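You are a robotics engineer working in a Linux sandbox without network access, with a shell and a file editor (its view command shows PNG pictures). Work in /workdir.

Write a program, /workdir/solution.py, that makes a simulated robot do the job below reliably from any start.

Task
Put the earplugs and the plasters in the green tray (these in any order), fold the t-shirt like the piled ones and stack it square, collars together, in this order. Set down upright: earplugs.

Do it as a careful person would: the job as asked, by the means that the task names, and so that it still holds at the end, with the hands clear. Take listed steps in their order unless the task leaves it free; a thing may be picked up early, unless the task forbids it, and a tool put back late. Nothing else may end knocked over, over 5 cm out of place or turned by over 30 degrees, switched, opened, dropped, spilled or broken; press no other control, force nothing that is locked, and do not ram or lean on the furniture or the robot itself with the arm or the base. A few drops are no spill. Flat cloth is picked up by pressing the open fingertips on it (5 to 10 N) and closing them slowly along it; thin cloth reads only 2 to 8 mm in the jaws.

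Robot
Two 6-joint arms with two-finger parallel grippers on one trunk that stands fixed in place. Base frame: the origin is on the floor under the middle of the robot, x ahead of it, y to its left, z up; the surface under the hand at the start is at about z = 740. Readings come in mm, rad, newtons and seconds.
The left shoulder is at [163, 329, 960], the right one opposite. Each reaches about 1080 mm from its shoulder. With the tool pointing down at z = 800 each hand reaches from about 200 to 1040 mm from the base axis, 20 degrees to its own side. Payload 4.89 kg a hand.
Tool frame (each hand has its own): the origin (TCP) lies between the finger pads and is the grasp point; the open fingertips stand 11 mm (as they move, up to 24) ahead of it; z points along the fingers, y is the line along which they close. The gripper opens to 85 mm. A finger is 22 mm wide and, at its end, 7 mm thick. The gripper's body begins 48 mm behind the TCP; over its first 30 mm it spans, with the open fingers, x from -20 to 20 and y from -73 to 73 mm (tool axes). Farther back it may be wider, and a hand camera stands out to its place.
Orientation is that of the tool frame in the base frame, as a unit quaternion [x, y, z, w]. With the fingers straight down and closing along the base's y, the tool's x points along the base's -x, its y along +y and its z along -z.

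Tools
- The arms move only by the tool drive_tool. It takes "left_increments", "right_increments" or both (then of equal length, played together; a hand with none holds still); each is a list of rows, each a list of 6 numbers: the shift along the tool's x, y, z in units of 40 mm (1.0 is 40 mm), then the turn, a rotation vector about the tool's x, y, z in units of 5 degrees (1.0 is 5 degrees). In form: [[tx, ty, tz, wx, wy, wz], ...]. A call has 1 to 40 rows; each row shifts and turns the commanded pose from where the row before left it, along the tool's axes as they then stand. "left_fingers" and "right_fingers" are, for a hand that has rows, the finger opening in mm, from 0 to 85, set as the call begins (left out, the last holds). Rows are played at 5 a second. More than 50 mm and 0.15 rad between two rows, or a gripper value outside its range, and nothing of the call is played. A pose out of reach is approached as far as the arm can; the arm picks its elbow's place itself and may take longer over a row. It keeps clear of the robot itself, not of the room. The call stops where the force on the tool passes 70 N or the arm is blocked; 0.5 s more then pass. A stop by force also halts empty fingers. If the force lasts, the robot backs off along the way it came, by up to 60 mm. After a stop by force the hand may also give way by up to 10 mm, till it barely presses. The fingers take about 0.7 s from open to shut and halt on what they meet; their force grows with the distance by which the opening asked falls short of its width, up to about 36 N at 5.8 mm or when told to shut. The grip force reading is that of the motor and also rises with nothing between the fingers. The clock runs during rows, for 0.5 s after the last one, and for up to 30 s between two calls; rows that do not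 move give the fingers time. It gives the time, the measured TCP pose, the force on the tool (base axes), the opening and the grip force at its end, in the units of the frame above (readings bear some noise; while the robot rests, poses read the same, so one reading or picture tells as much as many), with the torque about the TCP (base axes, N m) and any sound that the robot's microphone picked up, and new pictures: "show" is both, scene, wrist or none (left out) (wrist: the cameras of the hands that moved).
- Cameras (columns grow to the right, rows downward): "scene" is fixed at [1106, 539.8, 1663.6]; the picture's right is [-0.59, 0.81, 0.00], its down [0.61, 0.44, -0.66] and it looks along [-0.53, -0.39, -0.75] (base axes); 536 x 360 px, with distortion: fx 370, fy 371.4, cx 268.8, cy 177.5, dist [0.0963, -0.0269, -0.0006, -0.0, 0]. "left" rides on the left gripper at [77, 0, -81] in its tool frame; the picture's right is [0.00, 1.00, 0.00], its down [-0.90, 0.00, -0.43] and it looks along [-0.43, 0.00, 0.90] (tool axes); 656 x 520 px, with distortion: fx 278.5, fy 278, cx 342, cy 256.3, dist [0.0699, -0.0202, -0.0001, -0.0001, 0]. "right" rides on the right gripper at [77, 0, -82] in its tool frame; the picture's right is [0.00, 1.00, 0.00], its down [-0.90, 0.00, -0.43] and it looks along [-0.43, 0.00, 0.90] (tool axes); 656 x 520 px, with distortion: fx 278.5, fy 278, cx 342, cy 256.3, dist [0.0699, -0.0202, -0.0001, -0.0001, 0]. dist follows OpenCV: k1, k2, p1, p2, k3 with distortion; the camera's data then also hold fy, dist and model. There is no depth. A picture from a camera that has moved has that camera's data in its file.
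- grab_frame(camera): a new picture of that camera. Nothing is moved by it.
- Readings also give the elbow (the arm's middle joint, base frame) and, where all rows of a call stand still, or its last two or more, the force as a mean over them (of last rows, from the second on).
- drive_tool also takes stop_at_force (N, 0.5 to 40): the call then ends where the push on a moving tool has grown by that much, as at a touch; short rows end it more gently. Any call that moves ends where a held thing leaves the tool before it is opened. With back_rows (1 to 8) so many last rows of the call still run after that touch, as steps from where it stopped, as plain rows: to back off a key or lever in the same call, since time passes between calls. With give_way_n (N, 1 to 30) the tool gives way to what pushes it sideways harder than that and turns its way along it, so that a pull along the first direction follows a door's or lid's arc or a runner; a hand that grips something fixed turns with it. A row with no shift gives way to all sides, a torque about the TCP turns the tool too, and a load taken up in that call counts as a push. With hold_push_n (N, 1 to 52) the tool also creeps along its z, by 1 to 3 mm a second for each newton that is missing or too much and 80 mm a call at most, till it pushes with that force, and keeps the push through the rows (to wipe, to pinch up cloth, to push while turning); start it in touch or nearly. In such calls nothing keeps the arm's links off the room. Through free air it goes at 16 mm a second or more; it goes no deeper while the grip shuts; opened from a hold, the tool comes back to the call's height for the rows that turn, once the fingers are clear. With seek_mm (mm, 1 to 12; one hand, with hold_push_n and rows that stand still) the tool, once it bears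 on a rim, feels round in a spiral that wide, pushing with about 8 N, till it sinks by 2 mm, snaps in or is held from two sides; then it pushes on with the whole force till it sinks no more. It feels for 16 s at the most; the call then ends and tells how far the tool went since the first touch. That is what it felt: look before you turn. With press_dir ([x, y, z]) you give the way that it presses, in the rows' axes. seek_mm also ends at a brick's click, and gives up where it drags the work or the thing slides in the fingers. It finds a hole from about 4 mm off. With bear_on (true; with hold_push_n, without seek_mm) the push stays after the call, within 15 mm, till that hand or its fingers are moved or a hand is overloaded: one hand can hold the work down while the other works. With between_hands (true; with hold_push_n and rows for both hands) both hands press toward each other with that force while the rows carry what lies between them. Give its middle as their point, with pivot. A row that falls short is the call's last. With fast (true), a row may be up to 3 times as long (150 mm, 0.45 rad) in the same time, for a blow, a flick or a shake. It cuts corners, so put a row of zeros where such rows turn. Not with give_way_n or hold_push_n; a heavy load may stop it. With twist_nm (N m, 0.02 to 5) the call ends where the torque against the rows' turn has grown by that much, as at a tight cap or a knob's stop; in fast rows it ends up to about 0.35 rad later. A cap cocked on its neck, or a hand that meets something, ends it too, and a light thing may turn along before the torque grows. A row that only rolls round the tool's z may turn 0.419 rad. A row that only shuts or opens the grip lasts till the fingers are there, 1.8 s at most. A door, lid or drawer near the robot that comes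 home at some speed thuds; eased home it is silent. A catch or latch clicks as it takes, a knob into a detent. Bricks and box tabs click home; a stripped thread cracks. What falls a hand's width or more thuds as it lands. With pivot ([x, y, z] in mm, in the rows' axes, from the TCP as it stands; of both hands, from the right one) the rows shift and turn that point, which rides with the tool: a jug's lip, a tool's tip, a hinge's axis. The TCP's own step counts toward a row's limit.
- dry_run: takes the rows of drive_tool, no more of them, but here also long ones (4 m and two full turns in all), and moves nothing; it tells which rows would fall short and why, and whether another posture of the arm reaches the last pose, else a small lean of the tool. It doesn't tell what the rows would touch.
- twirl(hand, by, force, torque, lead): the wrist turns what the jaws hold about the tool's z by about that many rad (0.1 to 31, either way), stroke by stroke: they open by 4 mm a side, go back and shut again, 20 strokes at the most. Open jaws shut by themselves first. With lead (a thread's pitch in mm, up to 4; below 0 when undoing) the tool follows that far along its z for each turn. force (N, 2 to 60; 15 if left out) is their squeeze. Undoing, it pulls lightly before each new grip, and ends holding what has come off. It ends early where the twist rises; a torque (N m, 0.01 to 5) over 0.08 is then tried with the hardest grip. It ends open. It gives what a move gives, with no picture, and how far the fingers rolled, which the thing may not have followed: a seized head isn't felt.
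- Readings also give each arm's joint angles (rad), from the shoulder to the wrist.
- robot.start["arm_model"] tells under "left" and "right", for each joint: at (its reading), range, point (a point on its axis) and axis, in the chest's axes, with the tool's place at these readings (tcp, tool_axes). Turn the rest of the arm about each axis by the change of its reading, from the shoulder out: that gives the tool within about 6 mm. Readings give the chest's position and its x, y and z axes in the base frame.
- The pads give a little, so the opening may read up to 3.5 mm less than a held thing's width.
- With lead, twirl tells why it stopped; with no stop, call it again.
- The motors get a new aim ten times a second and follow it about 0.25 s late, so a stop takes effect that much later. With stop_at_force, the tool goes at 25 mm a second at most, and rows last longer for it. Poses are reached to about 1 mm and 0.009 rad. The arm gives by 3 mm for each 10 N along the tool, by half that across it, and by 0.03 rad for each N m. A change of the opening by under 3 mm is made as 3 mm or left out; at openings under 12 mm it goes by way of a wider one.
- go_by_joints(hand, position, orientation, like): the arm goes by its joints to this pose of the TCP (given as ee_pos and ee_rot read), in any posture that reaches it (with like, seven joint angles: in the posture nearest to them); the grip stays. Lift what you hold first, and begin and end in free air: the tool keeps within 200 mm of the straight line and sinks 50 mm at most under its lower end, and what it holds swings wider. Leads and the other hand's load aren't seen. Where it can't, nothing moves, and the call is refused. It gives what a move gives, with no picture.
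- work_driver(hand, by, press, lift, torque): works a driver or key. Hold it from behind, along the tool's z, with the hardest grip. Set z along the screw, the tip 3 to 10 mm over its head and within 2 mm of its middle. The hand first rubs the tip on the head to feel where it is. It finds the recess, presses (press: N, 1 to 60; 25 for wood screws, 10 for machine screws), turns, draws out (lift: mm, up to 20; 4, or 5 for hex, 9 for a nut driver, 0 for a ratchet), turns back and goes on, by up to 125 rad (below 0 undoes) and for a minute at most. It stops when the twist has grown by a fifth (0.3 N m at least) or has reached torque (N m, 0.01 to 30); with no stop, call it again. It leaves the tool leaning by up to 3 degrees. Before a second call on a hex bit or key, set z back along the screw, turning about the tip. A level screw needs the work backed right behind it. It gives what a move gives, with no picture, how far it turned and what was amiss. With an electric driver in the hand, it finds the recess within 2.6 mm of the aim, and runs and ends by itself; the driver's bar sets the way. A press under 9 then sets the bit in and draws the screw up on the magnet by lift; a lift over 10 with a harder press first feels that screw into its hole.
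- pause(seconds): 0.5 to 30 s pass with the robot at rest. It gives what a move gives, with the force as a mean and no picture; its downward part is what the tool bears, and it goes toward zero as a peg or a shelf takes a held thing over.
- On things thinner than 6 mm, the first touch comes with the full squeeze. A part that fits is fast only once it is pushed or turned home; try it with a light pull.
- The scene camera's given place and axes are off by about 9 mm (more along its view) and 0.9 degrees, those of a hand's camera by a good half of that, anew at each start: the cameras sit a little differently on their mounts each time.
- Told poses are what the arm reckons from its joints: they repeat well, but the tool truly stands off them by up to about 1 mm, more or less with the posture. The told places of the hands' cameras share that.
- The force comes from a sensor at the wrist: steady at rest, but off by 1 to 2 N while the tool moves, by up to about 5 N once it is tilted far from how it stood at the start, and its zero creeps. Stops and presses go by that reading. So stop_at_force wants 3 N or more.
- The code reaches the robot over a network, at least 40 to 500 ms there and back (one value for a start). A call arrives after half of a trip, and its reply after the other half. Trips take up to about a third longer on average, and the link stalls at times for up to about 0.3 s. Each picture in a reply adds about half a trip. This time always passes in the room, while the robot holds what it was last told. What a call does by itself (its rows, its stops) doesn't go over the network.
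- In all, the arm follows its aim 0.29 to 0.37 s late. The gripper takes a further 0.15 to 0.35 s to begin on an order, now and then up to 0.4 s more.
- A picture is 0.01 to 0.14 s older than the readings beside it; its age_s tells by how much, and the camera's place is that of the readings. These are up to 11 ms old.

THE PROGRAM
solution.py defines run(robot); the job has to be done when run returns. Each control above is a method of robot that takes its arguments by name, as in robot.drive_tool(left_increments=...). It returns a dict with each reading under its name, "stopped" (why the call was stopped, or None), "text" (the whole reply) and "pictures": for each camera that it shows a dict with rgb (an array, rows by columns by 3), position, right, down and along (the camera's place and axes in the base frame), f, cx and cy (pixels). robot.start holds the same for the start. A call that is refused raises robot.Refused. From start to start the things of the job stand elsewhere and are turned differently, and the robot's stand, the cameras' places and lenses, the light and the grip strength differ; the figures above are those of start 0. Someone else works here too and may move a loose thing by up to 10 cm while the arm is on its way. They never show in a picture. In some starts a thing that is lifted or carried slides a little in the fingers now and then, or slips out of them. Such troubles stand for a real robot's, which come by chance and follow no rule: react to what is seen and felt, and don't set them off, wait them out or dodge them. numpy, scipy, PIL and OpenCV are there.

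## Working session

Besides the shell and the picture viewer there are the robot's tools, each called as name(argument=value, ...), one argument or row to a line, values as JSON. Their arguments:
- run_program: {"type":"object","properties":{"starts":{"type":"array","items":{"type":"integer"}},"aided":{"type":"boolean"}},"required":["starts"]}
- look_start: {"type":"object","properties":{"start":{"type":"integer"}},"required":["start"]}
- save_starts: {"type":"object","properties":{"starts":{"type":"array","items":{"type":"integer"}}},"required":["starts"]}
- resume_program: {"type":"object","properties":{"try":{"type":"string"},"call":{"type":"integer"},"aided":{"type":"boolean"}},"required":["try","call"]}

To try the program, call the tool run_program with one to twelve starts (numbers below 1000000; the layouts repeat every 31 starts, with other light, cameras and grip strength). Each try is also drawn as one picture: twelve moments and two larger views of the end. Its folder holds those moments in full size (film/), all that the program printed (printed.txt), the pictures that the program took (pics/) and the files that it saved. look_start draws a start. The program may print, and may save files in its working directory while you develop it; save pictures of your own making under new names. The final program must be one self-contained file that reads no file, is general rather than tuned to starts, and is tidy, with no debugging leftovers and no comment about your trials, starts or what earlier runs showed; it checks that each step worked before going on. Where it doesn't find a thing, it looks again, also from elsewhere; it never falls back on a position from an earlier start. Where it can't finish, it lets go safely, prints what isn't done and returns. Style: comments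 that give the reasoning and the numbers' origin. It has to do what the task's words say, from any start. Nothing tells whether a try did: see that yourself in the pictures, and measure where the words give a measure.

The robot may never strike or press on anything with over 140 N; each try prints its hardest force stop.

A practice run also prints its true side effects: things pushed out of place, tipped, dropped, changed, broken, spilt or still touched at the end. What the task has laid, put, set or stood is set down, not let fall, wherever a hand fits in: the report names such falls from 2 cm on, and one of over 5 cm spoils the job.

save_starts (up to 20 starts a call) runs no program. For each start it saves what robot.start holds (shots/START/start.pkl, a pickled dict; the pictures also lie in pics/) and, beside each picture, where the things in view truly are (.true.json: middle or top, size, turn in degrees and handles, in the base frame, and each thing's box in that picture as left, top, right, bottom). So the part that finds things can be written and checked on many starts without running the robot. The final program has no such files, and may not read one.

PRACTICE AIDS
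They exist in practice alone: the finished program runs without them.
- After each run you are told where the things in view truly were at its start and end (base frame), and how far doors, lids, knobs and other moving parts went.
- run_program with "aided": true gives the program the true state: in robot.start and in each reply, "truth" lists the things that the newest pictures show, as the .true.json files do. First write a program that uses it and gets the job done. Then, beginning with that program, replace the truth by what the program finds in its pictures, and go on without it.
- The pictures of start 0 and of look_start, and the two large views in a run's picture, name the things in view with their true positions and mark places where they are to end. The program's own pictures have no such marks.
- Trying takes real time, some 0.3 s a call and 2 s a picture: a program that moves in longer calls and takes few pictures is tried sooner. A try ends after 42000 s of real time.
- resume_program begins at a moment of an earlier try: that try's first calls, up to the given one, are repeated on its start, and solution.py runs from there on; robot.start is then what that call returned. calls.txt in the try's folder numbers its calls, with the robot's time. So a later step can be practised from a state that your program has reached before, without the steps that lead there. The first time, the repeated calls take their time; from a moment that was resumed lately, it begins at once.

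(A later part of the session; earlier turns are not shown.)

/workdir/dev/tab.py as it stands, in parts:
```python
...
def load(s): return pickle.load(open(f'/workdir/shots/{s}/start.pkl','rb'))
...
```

View /workdir/v/a.png

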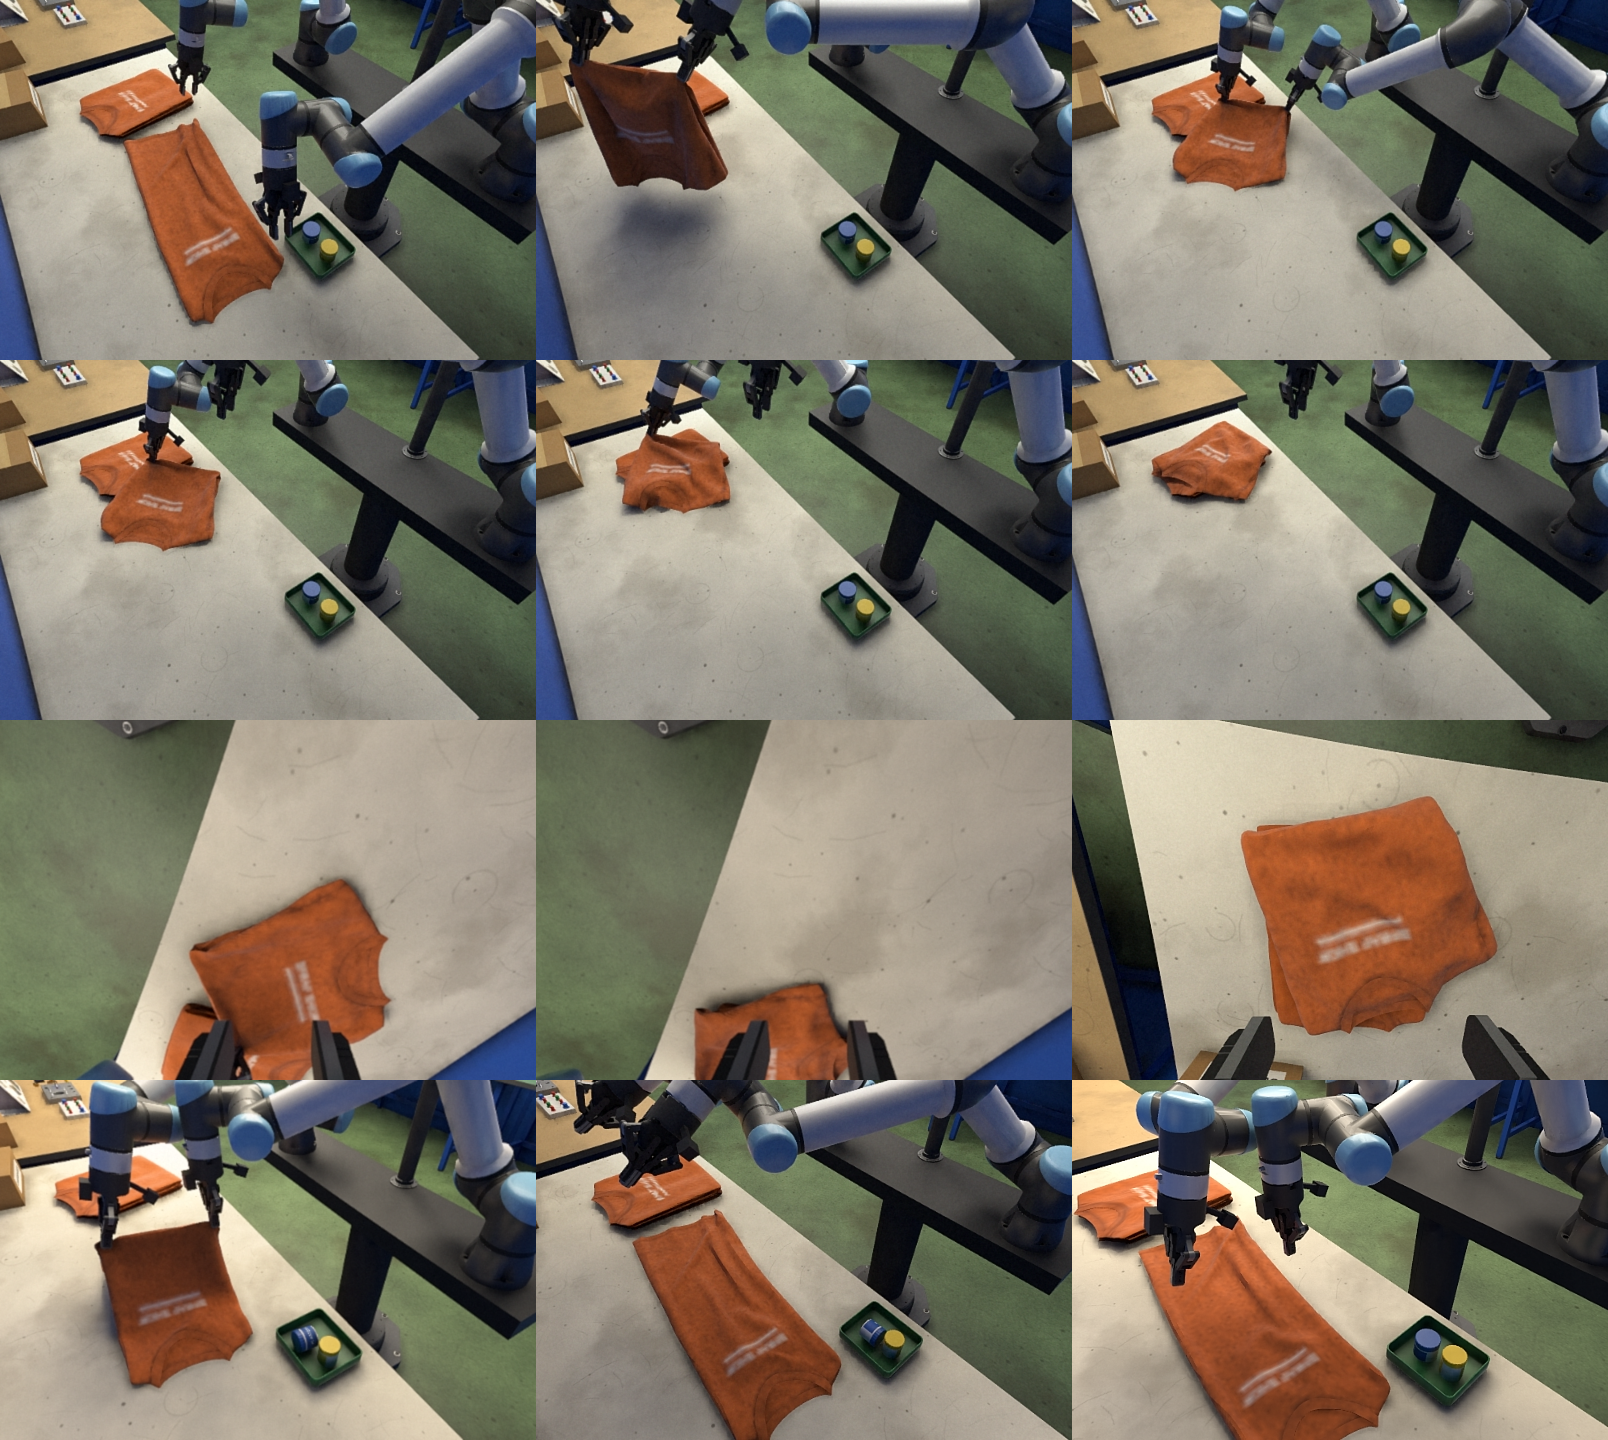

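```bash
cd /workdir; ls; ls dev runs; cat dev/base.py; cat dev/e4.py; cat dev/lg.sh
```

```text
dev
pics
runs
shots
solution.py
start0
v
dev:
base.py
e1.py
e2.py
e3.py
e4.py
kin.py
lg.sh
sheet.py
tab.py
viz.py

runs:
003_start0
004_start29
005_start13
005_start29
006_start26
006_start29
006_start4
006_start6
006_start8
006_start9
import time, pickle
import cv2
import numpy as np
from scipy.spatial.transform import Rotation as Rot

TABLE = 740.0
DOWN = Rot.from_quat([0, 1, 0, 0])
def down(yaw=0.0, lean=0.0, toward=0.0):
    """tool down, turned by yaw about the vertical, fingertips leaned by `lean` toward azimuth `toward` (deg)"""
    a = np.radians(toward)
    return Rot.from_rotvec(np.radians(lean) * np.array([np.sin(a), -np.cos(a), 0])) * Rot.from_euler('z', yaw, degrees=True) * DOWN

class Rig:
    def __init__(s, robot):
        s.robot = robot; s.r = robot.start; s.n = 0; s.t0 = time.time(); s.k = 0
    def pos(s, h): return np.array(s.r[h + '_ee_pos'], float)
    def rot(s, h): return Rot.from_quat(s.r[h + '_ee_rot'])
    def log(s, tag=''):
        r = s.r
        print(f"#{s.n} t={r['time_s']:.1f} real={time.time()-s.t0:.0f} {tag} stop={r['stopped']}", *[f"| {h[0]} {r[h+'_ee_pos']} F{r[h+'_wrist_force']} w{r[h+'_grip_width']} g{r[h+'_grasp_force']}" for h in ('left', 'right')], flush=True)
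    def drive(s, tag='', **kw):
        s.r = s.robot.drive_tool(**kw); s.n += 1; s.log(tag); return s.r
    def rows(s, h, poses):
        p, R = s.pos(h), s.rot(h); out = []
        for q, Q in poses:
            out.append([*(R.inv().apply(q - p) / 40), *(np.degrees((R.inv() * Q).as_rotvec()) / 5)])
            p, R = q, Q
        return [[float(v) for v in r] for r in out]
    def path(s, ways, step=45, turn=8):
        """ways: {hand: [(p,R),...]} equal length; returns dense poses"""
        cur = {h: (s.pos(h), s.rot(h)) for h in ways}; out = {h: [] for h in ways}
        for i in range(len(next(iter(ways.values())))):
            n = 1; tg = {}
            for h in ways:
                q, Q = ways[h][i]; p, R = cur[h]
                q = p if q is None else np.array(q, float); Q = R if Q is None else Q; tg[h] = q, Q
                n = max(n, int(np.ceil(np.linalg.norm(q - p) / step)), int(np.ceil(np.degrees((R.inv() * Q).magnitude()) / turn)))
            for h in ways:
                (p, R), (q, Q) = cur[h], tg[h]; w = (R.inv() * Q).as_rotvec()
                out[h] += [(p + (q - p) * k / n, R * Rot.from_rotvec(w * k / n)) for k in range(1, n + 1)]
                cur[h] = q, Q
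        return out
    def go(s, ways, step=45, turn=8, fingers=None, tag='', hold=0, **kw):
        d = s.path(ways, step, turn)
        for h in d: d[h] += [d[h][-1]] * hold
        n = len(next(iter(d.values())))
        for i in range(0, n, 40):
            a = {h + '_increments': s.rows(h, d[h][i:i + 40]) for h in d}
            if fingers is not None:
                a.update({h + '_fingers': float(fingers[h] if isinstance(fingers, dict) else fingers) for h in d})
            s.drive(tag, **a, **kw)
            if s.r['stopped']: break
        return s.r
    def snap(s, cam, name=None):
        r = s.robot.grab_frame(camera=cam); s.n += 1
        p = r['pictures'][cam]
        if name:
            pickle.dump(dict(p, truth=r.get('truth'), reading={k: v for k, v in s.r.items() if k not in ('pictures',)}), open(f'{name}_{cam}.pkl', 'wb'))
        for t in r.get('truth') or []:
            if isinstance(t, dict) and t.get('name') == 'orange t-shirt': print('   ', name, {k: v for k, v in t.items() if k not in ('box', 'name')})
        return p

BASE = {'left': np.array([60., 420]), 'right': np.array([60., -420])}
def truth(r, name):
    T = r['truth']
    return [t for t in T if t['name'] == name]
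def azim(h, p):
    d = np.array(p[:2]) - BASE[h]
    return np.degrees(np.arctan2(d[1], d[0]))
Z6 = [0.] * 6
def still(g, hands, n, tag='', fingers=None, **kw):
    a = {h + '_increments': [Z6] * n for h in hands}
    if fingers is not None: a.update({h + '_fingers': float(fingers) for h in hands})
    return g.drive(tag, **a, **kw)
def tubs_aided(g):
    T = g.robot.start
    tray = np.array([t for t in truth(T, 'green tray') if 'top' in t][0]['top'])
    for h, name, dy in (('left', 'earplugs', 34), ('right', 'plasters', -34)):
        t = truth(T, name)[0]; c = np.array(t['centre']); top = t['foot_top_z'][1]
        p = np.array([c[0], c[1], top - 8]); yaw = -90 if h == 'left' else 90
        R = down(yaw)
        g.go({h: [(p + [0, 0, 120], R), (p, R)]}, fingers=75)
        still(g, [h], 1, 'shut', 0)
        q = np.array([tray[0], tray[1] + dy, p[2] + 4])
        g.go({h: [(p + [0, 0, 100], R), (q + [0, 0, 100], R), (q + [0, 0, 8], R)]})
        g.go({h: [(q - [0, 0, 4], R)]}, step=3, stop_at_force=4)
        still(g, [h], 1, 'open', 65)
        g.go({h: [(q + [0, 0, 150], R), ([600, 400 if h == 'left' else -300, 1000], down())]})

TIP = 24.0
def tcp(tip, R): return np.array(tip, float) - R.apply([0, 0, TIP])
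def tip_of(g, h): return g.pos(h) + g.rot(h).apply([0, 0, TIP])
def unit(a): return np.array([np.cos(np.radians(a)), np.sin(np.radians(a)), 0.])
def Rz(a): return Rot.from_euler('z', a, degrees=True)
def stretch_of(h, p, R):
    """distance shoulder -> first wrist joint (817 at full stretch)"""
    z = R.apply([0, 0, 1]); W = p - 242 * z
    d = W[:2] - BASE[h]; r = np.linalg.norm(d); sg = 1 if h == 'left' else -1
    a = np.arctan2(d[1], d[0]) + sg * np.arcsin(min(134 / r, 1)); e = np.array([np.cos(a), np.sin(a), 0])
    t = np.array([z @ e, z[2]]); t /= np.linalg.norm(t)
    w = np.array([np.sqrt(max(r * r - 134 ** 2, 0)), W[2] - 960]) - 100 * np.array([-t[1], t[0]])
    return np.linalg.norm(w)
def pinch(g, spec, opening=45, force=7, over=70, z0=8):
    """spec: {hand: (tip xyz on the surface, R)}"""
    up = np.array([0, 0, 1.])
    def low(P, R): return tcp(P + up * (z0 + 11 * abs(R.apply([1, 0, 0])[2]) - 3), R)
    for h, (P, R) in spec.items(): print('   stretch', h, round(stretch_of(h, low(P, R), R)))
    g.go({h: [(low(P, R) + up * over, R), (low(P, R) + up * 20, R), (low(P, R), R)] for h, (P, R) in spec.items()}, fingers=opening, tag='down')
    still(g, list(spec), 2, 'press', hold_push_n=force)
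    still(g, list(spec), 2, 'pinch', 0, hold_push_n=force)
def gotips(g, ways, **kw):
    for h in ways:
        m = max(stretch_of(h, tcp(p, R), R) for p, R in ways[h])
        if m > 805: print('   !! stretch', h, [round(stretch_of(h, tcp(p, R), R)) for p, R in ways[h]])
    return g.go({h: [(tcp(p, R), R) for p, R in w] for h, w in ways.items()}, **kw)

UP = np.array([0, 0, 1.])
def shirt(g, cam='scene', name=None):
    r = g.robot.grab_frame(camera=cam); g.n += 1
    p = r['pictures'][cam]
    if name: pickle.dump(dict(p, truth=r.get('truth')), open(f'{name}_{cam}.pkl', 'wb'))
    t = truth(r, 'orange t-shirt')
    if t: print('   ', name, {k: v for k, v in t[0].items() if k not in ('box', 'name')})
    return (t[0] if t else None), r
def op1(g, c):
    O = c + [-322, 0, 0]
    S = c + [190, 184, 0]; H = c + [-237, 83, 0]
    R0 = {'left': down(0, 28, 0), 'right': down(0)}
    pinch(g, {'left': (S, R0['left']), 'right': (H, R0['right'])})
    def line(M, psi, L, roll):
        d = unit(psi); Q = Rot.from_rotvec(-np.radians(roll) * d) * Rz(psi)
        return {'left': (M + d * L / 2, Q * R0['left']), 'right': (M - d * L / 2, Q * R0['right'])}
    def run_lines(ls, **kw):
        gotips(g, {h: [l[h] for l in ls] for h in R0}, **kw)
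    psi = 83.; F = O + [175, 10, 0]; n = unit(psi - 90)
    M0 = (S + H) / 2
    run_lines([line(M0 + [-45, -10, 130], 14, 470, 0), line(M0 + [-90, -60, 330], 35, 540, 10), line(F + [30, -40, 480], 60, 580, 25), line(F + UP * 560, psi, 620, 35)], step=42, tag='lift')
    run_lines([line(F + UP * 560, psi, 660, 35)], step=5, stop_at_force=3.5, tag='stretch')
    L = np.linalg.norm(tip_of(g, 'left') - tip_of(g, 'right')); print('L', L)
    def sh(s, h, roll, dpsi=0, dL=0): return line(F + n * s + UP * h, psi + dpsi, L + dL, roll)
    run_lines([sh(15, 535, 35, -6), sh(310, 240, 45, -6), sh(240, 225, 40, -5), sh(150, 165, 30, -3), sh(70, 80, 20, -1, -10), sh(15, 18, 15, 0, -38)], step=26, tag='lay')
    still(g, ['left', 'right'], 2, 'open', 30)
    g.go({h: [(g.pos(h) + UP * 120, None)] for h in R0})
def op2_pick(g, ll=0):
    t, _ = shirt(g, 'scene', 'strip')
    C = np.array(t['corners']); C[:, 2] = TABLE; neck = np.array(t['neck']); neck[2] = TABLE
    o = np.argsort(C[:, 1]); hem = C[o[:2]]; top = C[o[2:]]
    hem = hem[np.argsort(hem[:, 0])]; top = top[np.argsort(top[:, 0])]
    a = top.mean(0) - hem.mean(0); a /= np.linalg.norm(a); n = np.array([a[1], -a[0], 0]); psi = np.degrees(np.arctan2(a[1], a[0]))
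    print('widths', np.linalg.norm(hem[0] - hem[1]), np.linalg.norm(top[0] - top[1]), 'len', (neck - hem.mean(0)) @ a, 'psi', psi)
    def at(i):
        k = ((neck - hem[i]) @ a - 345) / ((top[i] - hem[i]) @ a)
        return hem[i] + k * (top[i] - hem[i])
    PL = at(0) + 14 * n + UP * 4; PR = at(1) - 14 * n + UP * 4
    R0 = {'left': down(psi - 90, ll, psi - 90), 'right': down(psi - 90, 18, psi - 90)}
    pinch(g, {'left': (PL, R0['left']), 'right': (PR, R0['right'])}, over=80)
    W = np.linalg.norm(PL - PR) + 6
    def line(M, ps, roll):
        """ps: azimuth of the collar direction"""
        d = unit(ps + 90); Q = Rot.from_rotvec(-np.radians(roll) * d) * Rz(ps - psi)
        return {'left': (M + d * W / 2, Q * R0['left']), 'right': (M - d * W / 2, Q * R0['right'])}
    return line, (PL + PR) / 2, psi
def run(robot):
    import os
    V = {6: 'A', 4: 'B', 29: 'C', 8: 'D', 9: 'E', 26: 'F'}[int(os.getcwd().split('start')[-1])]
    print('variant', V)
    g = Rig(robot)
    c = np.array(truth(robot.start, 'orange t-shirt')[0]['centre']); c[2] = TABLE
    tubs_aided(g)
    g.go({'right': [([c[0] - 100, c[1] - 540, 1100], down())]}, fingers=85)
    _, r = shirt(g, 'right', 'pile')
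    pt = max(truth(r, 'folded orange t-shirt'), key=lambda t: t['centre'][2]); print(pt)
    P = np.array(pt['centre']); P[2] = TABLE; ya = pt['yaw'] + 90; e1 = unit(ya); e2 = unit(ya + 90)
    if V == 'E':
        R = down(ya + 90)
        q = P - e2 * 185
        gotips(g, {'right': [(q + UP * 100, R), (q + UP * 0, R)]}, fingers=85)
        gotips(g, {'right': [(q + e2 * 100, R)]}, step=5, stop_at_force=12, tag='push')
        print(g.r['text'])
        if not g.r['stopped']:
            gotips(g, {'right': [(q + e2 * 130, R)]}, step=15, tag='push', hold=0)
        g.go({'right': [(g.pos('right') - e2 * 20, None), (g.pos('right') - e2 * 20 + UP * 300, down())]})
        _, r = shirt(g, 'right', 'pile2'); print(truth(r, 'folded orange t-shirt'))
        gotips(g, {'right': [(P + UP * 60, down())]}, fingers=0)
        gotips(g, {'right': [(P + UP * 20, down())]}, step=3, stop_at_force=8, tag='top')
        g.go({'right': [(g.pos('right') + UP * 100, None)]})
        return
    g.go({'right': [([c[0] - 220, c[1] - 100, 950], down())]})
    op1(g, c)
    line, M0, psi = op2_pick(g, 30 if V == 'C' else 0)
    def run_lines(ls, **kw): gotips(g, {h: [l[h] for l in ls] for h in ('left', 'right')}, **kw)
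    def lay(N, ps, z=0, endroll=30, k=1):
        d = unit(ps)
        run_lines([line(M0 + UP * 200, psi, 10), line(M0 + UP * 380, psi - 10, 25), line(N + d * 345 + UP * (370 + z), ps, 55 * k)], step=35, tag='lift2')
        shirt(g, 'scene', 'hang')
        run_lines([line(N + d * 335 + UP * (310 + z), ps, 55 * k), line(N + d * 120 + UP * (120 + z), ps, 45 * k), line(N + d * 12 + UP * (28 + z), ps, endroll)], step=26, tag='lay2')
    def watch():
        g.go({'left': [(g.pos('left') + UP * 120, None), (np.array([c[0] - 200, max(c[1] - 180, -150), 1150]), down(-60, 10, -60))]})
    def finish(Rr=None):
        still(g, ['right'], 2, 'open', 40)
        g.go({'right': [(g.pos('right') + UP * 120, None), ([P[0] - 90, P[1], 1130], down(ya))]}, fingers=40)
        still(g, ['right'], 2, 'open', 85)
        shirt(g, 'right', 'end'); shirt(g, 'left', 'end'); shirt(g, 'scene', 'end')
    N = P - e1 * 180
    if V in 'ABDF':
        off = {'A': 330, 'B': 200, 'D': 350, 'F': 330}[V]; z = 35 if V == 'B' else 0
        lay(N + e2 * off - e1 * (40 if V == 'B' else 0), ya, z)
        still(g, ['left', 'right'], 2, 'open', 35)
        g.go({'left': [(g.pos('left') + UP * 120, None), (np.array([c[0] - 200, c[1] - 50, 1150]), down(-60, 10, -60))], 'right': [(g.pos('right') + UP * 120, None), (P - e1 * 120 + e2 * 120 + UP * 300, down(ya))]})
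        t, _ = shirt(g, 'left', 'packet'); shirt(g, 'scene', 'packet')
        C = np.array(t['corners']); C[:, 2] = TABLE
        if V in 'ABF':
            E = C[np.argsort(C @ e2)[:2]].mean(0)
            R = down(ya) if V != 'B' else down(ya - 90)
            Q = E + e2 * (14 if V == 'B' else 18) + UP * (z + 12)
            pinch(g, {'right': (Q, R)}, opening=45 if V == 'B' else 65, over=100)
            T = P - e2 * 125 - e1 * 10
            if V == 'A':
                gotips(g, {'right': [(Q + UP * 110 - e2 * 10, R)]}, step=25)
                shirt(g, 'scene', 'm1'); shirt(g, 'left', 'm1')
                gotips(g, {'right': [(T + e2 * 120 + UP * 140, R)]}, step=25)
                shirt(g, 'scene', 'm2'); shirt(g, 'left', 'm2')
                gotips(g, {'right': [(T + e2 * 50 + UP * 110, R), (T + UP * 60, down(ya, 25, ya + 90))]}, step=25)
            if V == 'B':
                gotips(g, {'right': [(Q + UP * 25, R), ((T + Q) / 2 * [1, 1, 0] + UP * (TABLE + 70), R)]}, step=20)
                shirt(g, 'scene', 'm1'); shirt(g, 'left', 'm1')
                gotips(g, {'right': [(T + UP * 60, R)]}, step=20)
            if V == 'F':
                gotips(g, {'right': [(Q + UP * 340 + e2 * 60, R)]}, step=30)
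                shirt(g, 'scene', 'm1'); shirt(g, 'left', 'm1')
                gotips(g, {'right': [(T + e2 * 300 + UP * 300, R), (T + e2 * 130 + UP * 170, R)]}, step=25)
                shirt(g, 'scene', 'm2'); shirt(g, 'left', 'm2')
                gotips(g, {'right': [(T + UP * 60, down(ya, 25, ya + 90))]}, step=25)
        if V == 'D':
            E = C[np.argsort(C @ e1)[:2]].mean(0)
            R = down(ya + 90); Q = E + e1 * 18 + UP * 12
            pinch(g, {'right': (Q, R)}, opening=65, over=100)
            R2 = down(ya + 90, 35, ya)
            gotips(g, {'right': [(Q + UP * 420 + e1 * 200, R2)]}, step=30)
            shirt(g, 'scene', 'm1'); shirt(g, 'left', 'm1')
            gotips(g, {'right': [(N + e1 * 390 + UP * 420, R2), (N + e1 * 350 + UP * 350, R2), (N + e1 * 150 + UP * 180, R2)]}, step=27)
            shirt(g, 'scene', 'm2'); shirt(g, 'left', 'm2')
            gotips(g, {'right': [(N + e1 * 12 + UP * 62, down(ya + 90, 30, ya))]}, step=25)
        shirt(g, 'left', 'm3')
        finish()
    if V == 'C':
        # two hands lay it slantwise on to the pile, the right one goes on alone
        ps = ya + 35; d = unit(ps)
        Nn = N + e1 * 70 + e2 * 175
        lay(Nn, ps, 30, 10, .5)
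        shirt(g, 'scene', 'packet')
        still(g, ['left'], 2, 'open', 35)
        g.go({'left': [(g.pos('left') + UP * 120 + [-40, 60, 0], None), (np.array([c[0] - 200, c[1] - 50, 1150]), down(-60, 10, -60))]})
        shirt(g, 'left', 'm1'); shirt(g, 'scene', 'm1')
        T = N - e2 * 124 + e1 * 12
        R1 = line(Nn, ya + 15, 30)['right'][1]; R2 = line(Nn, ya, 30)['right'][1]
        gotips(g, {'right': [(T + e1 * 170 + e2 * 20 + UP * 90, R1)]}, step=22)
        shirt(g, 'left', 'm2'); shirt(g, 'scene', 'm2')
        gotips(g, {'right': [(T + UP * 62, R2)]}, step=22)
        shirt(g, 'left', 'm3')
        finish()
#!/bin/bash
f=runs/$1/log.txt; [ -f $f ] || f=runs/$1/printed.txt
grep -vE "^    |^(left|right|chest|time)" $f | sed -E 's/stop=stopped in row ([0-9]+) \((.)[a-z]+ hand\): (.{12})[^|]*/STOP\1\2 \3 /; s/stop=None //; s/real=/r/; s/, /,/g; s/\.[0-9]([],])/\1/g' | tail -n +${2:-1} | head -n ${3:-200} | cut -c1-170
```

```bash
cd /workdir; ls runs/006_start6; for s in 6 4; do echo == $s; dev/lg.sh 006_start$s 1 200 | tail -n 32; done; cat runs/006_start6/calls.txt | tail -n 30 | cut -c1-260
```

```text
calls.txt
end_left.pkl
end_right.pkl
end_scene.pkl
film
film.png
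hang_scene.pkl
m1_left.pkl
m1_scene.pkl
m2_left.pkl
m2_scene.pkl
m3_left.pkl
packet_left.pkl
packet_scene.pkl
pics
pile_right.pkl
printed.txt
solution.py
strip_scene.pkl
== 6
#15 t=41.0 r108  | l [599,399,1000] F[-0,0,-0] w64.8 g0.0 | r [535,-78,949] F[0,-0,0] w84.8 g0.0
   stretch left 692
   stretch right 586
#16 t=44.5 r122 down | l [934,204,769] F[0,-0,0] w44.8 g0.1 | r [519,104,770] F[-0,0,0] w44.8 g0.1
#17 t=45.8 r150 press | l [937,205,767] F[-0,0,3] w45.2 g0.2 | r [519,104,765] F[-0,-0,1] w44.8 g0.0
#18 t=51.9 r311 pinch | l [937,204,768] F[-1,0,7] w3.6 g32.0 | r [519,104,766] F[-0,-0,6] w4.1 g10.0
#19 t=57.2 r440 lift | l [634,331,1312] F[-2,-0,0] w3.6 g32.0 | r [558,-273,1317] F[0,2,-0] w3.6 g10.0
#20 t=59.1 r486 stretch | l [636,348,1318] F[-2,-2,0] w3.6 g31.4 | r [556,-294,1319] F[0,3,-0] w3.6 g9.5
L 658.3234702757137
#21 t=67.4 r734 lay | l [655,325,778] F[-1,-0,1] w3.6 g31.7 | r [581,-281,781] F[-0,-0,0] w3.6 g9.1
#22 t=69.3 r799 open | l [656,326,778] F[-1,-0,1] w30.4 g0.1 | r [580,-281,781] F[-0,0,0] w30.4 g0.1
#23 t=70.9 r828  | l [656,325,898] F[-2,-0,0] w30.4 g0.1 | r [580,-281,901] F[-0,0,0] w30.4 g0.0
widths 268.2927505543152 268.31511325305553 len 665.2746993284595 psi 83.23382517744695
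   stretch left 580
   stretch right 731
#25 t=75.3 r854 down | l [626,27,771] F[0,0,0] w45.6 g0.1 | r [857,-4,773] F[0,0,0] w45.6 g0.0
#26 t=76.6 r889 press | l [626,26,767] F[0,0,1] w45.6 g0.2 | r [858,-4,769] F[-0,0,1] w45.6 g0.1
#27 t=79.3 r992 pinch | l [627,26,768] F[-0,0,8] w6.4 g19.5 | r [859,-4,769] F[-1,0,7] w7.1 g23.2
#28 t=81.3 r1068 lift2 | l [623,21,918] F[-0,-0,-0] w6.4 g18.6 | r [858,-7,929] F[-1,0,-1] w7.1 g21.8
#30 t=82.8 r1121 lay2 | l [627,19,923] F[-0,-0,0] w6.4 g19.3 | r [857,-14,932] F[-1,0,-0] w7.1 g21.8
#31 t=84.7 r1178 open | l [627,19,922] F[-0,-0,0] w35.1 g0.1 | r [857,-13,932] F[-1,0,-0] w35.1 g0.1
#32 t=88.8 r1196  | l [556,-29,1150] F[0,0,-0] w35.1 g0.0 | r [591,-439,1041] F[-0,0,0] w35.1 g0.1
   stretch right 593
#35 t=92.7 r1209 down | l [556,-29,1150] F[0,0,-0] w35.1 g0.1 | r [724,-189,780] F[-0,-0,0] w65.2 g0.0
#36 t=93.9 r1213 press | l [556,-29,1150] F[0,0,-0] w35.1 g0.1 | r [725,-189,775] F[-0,-0,0] w65.2 g0.0
#37 t=96.2 r1246 pinch | l [556,-29,1150] F[0,0,-0] w35.1 g0.1 | r [725,-189,770] F[-0,0,0] w0.0 g25.5
#38 t=98.2 r1257  | l [556,-29,1150] F[0,0,-0] w35.1 g0.1 | r [726,-198,885] F[-0,0,0] w0.0 g25.4
#41 t=102.7 r1273  | l [556,-29,1150] F[0,0,-0] w35.1 g0.0 | r [730,-532,903] F[-0,0,0] w0.0 g26.0
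#44 t=106.0 r1285  | l [556,-29,1150] F[0,0,0] w35.1 g0.1 | r [763,-656,821] F[-2,-1,-0] w0.0 g25.6
#46 t=108.3 r1293 open | l [556,-29,1150] F[0,0,-0] w35.1 g0.1 | r [763,-656,822] F[-2,-1,-0] w40.0 g0.0
#47 t=111.0 r1301  | l [556,-29,1150] F[0,0,-0] w35.1 g0.1 | r [650,-524,1129] F[-0,-0,0] w40.0 g0.1
#48 t=113.1 r1307 open | l [556,-29,1150] F[0,0,-0] w35.1 g0.1 | r [650,-524,1130] F[-0,-0,-0] w85.3 g0.1
== 4
variant B
#1 t=3.9 r9  | l [723,398,783] F[-0,0,0] w75.2 g0.0 | r [598,-142,1059] F[0,-0,0] w85.3 g0.0
#2 t=6.3 r16 shut | l [723,397,783] F[-0,0,0] w42.8 g21.9 | r [598,-142,1059] F[0,-0,0] w85.3 g0.0
#3 t=9.4 r25  | l [547,444,796] F[-0,0,-0] w42.8 g22.8 | r [598,-143,1059] F[0,0,0] w85.3 g0.0
#4 t=11.1 r30  STOP4l the force on | l [548,444,792] F[0,0,1] w42.8 g22.5 | r [598,-142,1059] F[-0,0,0] w85.3 g0.1
#5 t=12.6 r34 open | l [547,444,792] F[-0,0,0] w65.5 g0.2 | r [598,-142,1059] F[0,0,0] w85.3 g0.0
#6 t=16.8 r43  | l [600,399,1000] F[-0,0,-0] w65.5 g0.0 | r [598,-143,1059] F[0,0,0] w85.3 g0.1
#7 t=20.7 r52  | l [599,399,999] F[-0,0,-0] w65.5 g0.0 | r [672,-243,776] F[0,0,1] w75.2 g0.0
#8 t=23.1 r59 shut | l [600,399,999] F[-0,0,-0] w65.5 g0.0 | r [672,-243,776] F[0,-0,0] w47.5 g22.7
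#9 t=27.4 r71  | l [599,400,1000] F[-0,0,-0] w65.5 g0.0 | r [560,303,880] F[0,-0,0] w47.5 g22.2
#10 t=36.4 r97  | l [599,399,1000] F[-0,0,-0] w65.5 g0.1 | r [561,302,879] F[0,-0,-0] w47.5 g22.7
Traceback (most recent call last):
  File "solution.py",line 169,in run
  File "solution.py",line 86,in tubs_aided
  File "solution.py",line 51,in go
  File "solution.py",line 22,in drive
Refused: row 1 steps farther than a row can; nothing moved
22 69.3 s drive_tool
23 70.9 s drive_tool
24 71.1 s grab_frame
25 75.3 s drive_tool
26 76.6 s drive_tool
27 79.3 s drive_tool
28 81.3 s drive_tool
29 81.6 s grab_frame
30 82.8 s drive_tool
31 84.7 s drive_tool
32 88.8 s drive_tool
33 89.0 s grab_frame
34 89.4 s grab_frame
35 92.7 s drive_tool
36 93.9 s drive_tool
37 96.2 s drive_tool
38 98.2 s drive_tool
39 98.5 s grab_frame
40 98.8 s grab_frame
41 102.7 s drive_tool
42 102.9 s grab_frame
43 103.2 s grab_frame
44 106.0 s drive_tool
45 106.2 s grab_frame
46 108.3 s drive_tool
47 111.0 s drive_tool
48 113.1 s drive_tool
49 113.3 s grab_frame
50 113.7 s grab_frame
51 114.0 s grab_frame
```

```bash
cd /workdir; cat dev/viz.py; cat dev/kin.py; python3 -c "
import pickle
s=pickle.load(open('shots/0/start.pkl','rb'))
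print(s.keys()); print(s['arm_model']); print(s['text'])"
```

```text
import pickle,numpy as np,cv2,sys,json,glob,os
def project(c,P):
    d=np.asarray(P,float)-c['position']; z=d@c['along']; zz=np.maximum(z,1e-3)
    x=d@c['right']/zz; y=d@c['down']/zz; k1,k2,p1,p2,k3=c['dist']; r2=x*x+y*y
    g=1+k1*r2+k2*r2*r2+k3*r2**3
    u=c['cx']+c['f']*(x*g+2*p1*x*y+p2*(r2+2*x*x)); v=c['cy']+c['fy']*(y*g+p1*(r2+2*y*y)+2*p2*x*y)
    bad=(z<=0)|(r2>2.8)
    return np.where(bad,-1e4,u),np.where(bad,-1e4,v)
def ortho(c,x0=350,x1=1350,y0=-1000,y1=700,z=742,s=1.,grid=True):
    X,Y=np.meshgrid(np.arange(x1,x0,-s),np.arange(y1,y0,-s),indexing='ij')
    u,v=project(c,np.stack([X,Y,np.full_like(X,z,dtype=float)],-1))
    im=cv2.remap(c['rgb'][:,:,::-1].copy(),u.astype(np.float32),v.astype(np.float32),cv2.INTER_CUBIC)
    if grid:
        o=im.copy()
        for x in range(int(np.ceil(x0/100))*100,int(x1)+1,100):
            r=int((x1-x)/s);cv2.line(o,(0,r),(5000,r),(255,255,0),1);cv2.putText(im,str(x),(0,r-2),0,.45,(0,255,255),1);cv2.putText(o,str(x),(0,r-2),0,.45,(0,255,255),1)
        for y in range(int(np.ceil(y0/100))*100,int(y1)+1,100):
            r=int((y1-y)/s);cv2.line(o,(r,0),(r,5000),(255,255,0),1);cv2.putText(im,str(y),(r+2,12),0,.45,(0,255,255),1);cv2.putText(o,str(y),(r+2,12),0,.45,(0,255,255),1)
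        im=cv2.addWeighted(im,.65,o,.35,0)
    return im
def L(p):
    if p.endswith('.png'):
        c=json.load(open(p[:-4]+'.json'))
        c={k:(np.array(v) if isinstance(v,list) else v) for k,v in c.items()}
        c['rgb']=cv2.imread(p)[:,:,::-1].copy(); return c
    return pickle.load(open(p,'rb'))
def sheet(ims,n):
    h=max(i.shape[0] for i in ims);w=max(i.shape[1] for i in ims)
    ims=[np.pad(i,((0,h-i.shape[0]),(0,w-i.shape[1]),(0,0))) for i in ims]
    while len(ims)%n: ims.append(np.zeros_like(ims[0]))
    return np.vstack([np.hstack(ims[i:i+n]) for i in range(0,len(ims),n)])
exec(open('dev/base.py').read())
import pickle
print(stretch_of('right',np.array([607,291,878.]),down(90)), stretch_of('right',np.array([560.7, 303.0, 880.6]),down(90)), stretch_of('right',np.array([909,-4,856.]),down(-7.7,18,-7.7)),stretch_of('left',np.array([986.4,30.6,897.9]),down(8,28,8)))
for s in (0,5):
  m=pickle.load(open(f'shots/{s}/start.pkl','rb'))['arm_model']
  for h in m:
    a=m[h];P=np.array(a['point']);A=np.array(a['axis']);t=np.array(a['tcp'])
    lat=A[1]
    def inpl(v): return v-lat*(v@lat)
    print(h,'upper',np.linalg.norm(inpl(P[3]-P[1])),'fore',np.linalg.norm(inpl(P[4]-P[3])),'sh off',np.linalg.norm(inpl(P[1]-P[0])),'lat',(t-P[0])@lat,'w2',np.linalg.norm(inpl(P[6]-P[4])[:2]),'w3',P[5][2]-t[2], 'wrist dist',np.linalg.norm(inpl(P[4]-P[1])), stretch_of(h,t+[0,0,960],Rot.from_matrix(np.array(a['tool_axes']).T)), a['at'])
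dict_keys(['stopped', 'text', 'time_s', 'left_ee_pos', 'left_ee_rot', 'left_wrist_force', 'left_ft_torque', 'left_grip_width', 'left_grasp_force', 'left_joint angles', 'left_elbow', 'right_ee_pos', 'right_ee_rot', 'right_wrist_force', 'right_ft_torque', 'right_grip_width', 'right_grasp_force', 'right_joint angles', 'right_elbow', 'chest position', 'chest axes', 'pictures', 'arm_model'])
{'left': {'at': [-0.84753, -0.27157, 0.0, 2.16019, 1.88513, 1.57115, -0.84683], 'range': [[-2.96706, 2.96706], [-1.65806, 1.95477], [0.0, 0.0], [0.03491, 2.86234], [-1.15192, 4.76475], [-2.96706, 2.96706], [-3.05433, 3.05433]], 'point': [[60.0, 420.0, 0.0], [163.5, 328.7, 0.0], [163.5, 328.7, 0.0], [-10.2, 329.9, 409.4], [236.2, 609.1, 286.9], [331.5, 525.0, 286.9], [397.4, 599.8, 186.6]], 'axis': [[0.0, 0.0, -1.0], [-0.7497, 0.6618, 0.0], [0.0, 0.0, 0.0], [-0.7497, 0.6618, 0.0], [0.7497, -0.6618, 0.0], [0.6618, 0.7497, -0.0034], [0.0025, 0.0024, 1.0]], 'slides': [False, False, False, False, False, False, False], 'tcp': [397.0, 599.4, 44.5], 'tool_axes': [[-1.0, -0.0008, 0.0025], [-0.0008, 1.0, -0.0024], [-0.0025, -0.0024, -1.0]]}, 'right': {'at': [-0.15848, 0.18745, 0.0, 1.72473, 1.91253, 1.56992, -0.15795], 'range': [[-2.96706, 2.96706], [-1.65806, 1.95477], [0.0, 0.0], [0.03491, 2.86234], [-1.15192, 4.76475], [-2.96706, 2.96706], [-3.05433, 3.05433]], 'point': [[60.0, -420.0, 0.0], [81.8, -283.7, 0.0], [81.8, -283.7, 0.0], [139.3, -425.6, 417.5], [504.1, -483.9, 286.3], [524.1, -358.5, 286.3], [622.9, -374.2, 186.3]], 'axis': [[0.0, 0.0, 1.0], [0.1578, 0.9875, 0.0], [0.0, 0.0, 0.0], [0.1578, 0.9875, 0.0], [-0.1578, -0.9875, 0.0], [-0.9875, 0.1578, -0.0003], [0.0004, 0.0008, -1.0]], 'slides': [False, False, False, False, False, False, False], 'tcp': [623.0, -374.1, 44.3], 'tool_axes': [[-1.0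, 0.0005, -0.0004], [0.0005, 1.0, 0.0008], [0.0004, 0.0008, -1.0]]}}
time_s: 0.0
left_ee_pos: [397.0, 599.4, 1004.5]
left_ee_rot: [0.0, 1.0, -0.001, -0.001]
left_wrist_force: [0.0, 0.0, 0.0]
left_ft_torque: [0.0, 0.0, 0.0]
left_grip_width: 85.2
left_grasp_force: 0.0
left_joint angles: [-0.848, -0.272, 0.0, 2.161, 1.885, 1.571, -0.846]
left_elbow: [-10.2, 329.9, 1368.9]
right_ee_pos: [623.0, -374.0, 1004.2]
right_ee_rot: [0.0, 1.0, 0.0, 0.0]
right_wrist_force: [0.0, 0.0, 0.0]
right_ft_torque: [0.0, 0.0, 0.0]
right_grip_width: 85.2
right_grasp_force: 0.1
right_joint angles: [-0.159, 0.187, 0.0, 1.724, 1.913, 1.569, -0.159]
right_elbow: [138.9, -426.0, 1377.9]
chest position: [0.1, 0.2, 960.0]
chest axes: [[1.0, 0.0, 0.0], [0.0, 1.0, 0.0], [0.0, 0.0, 1.0]]
```

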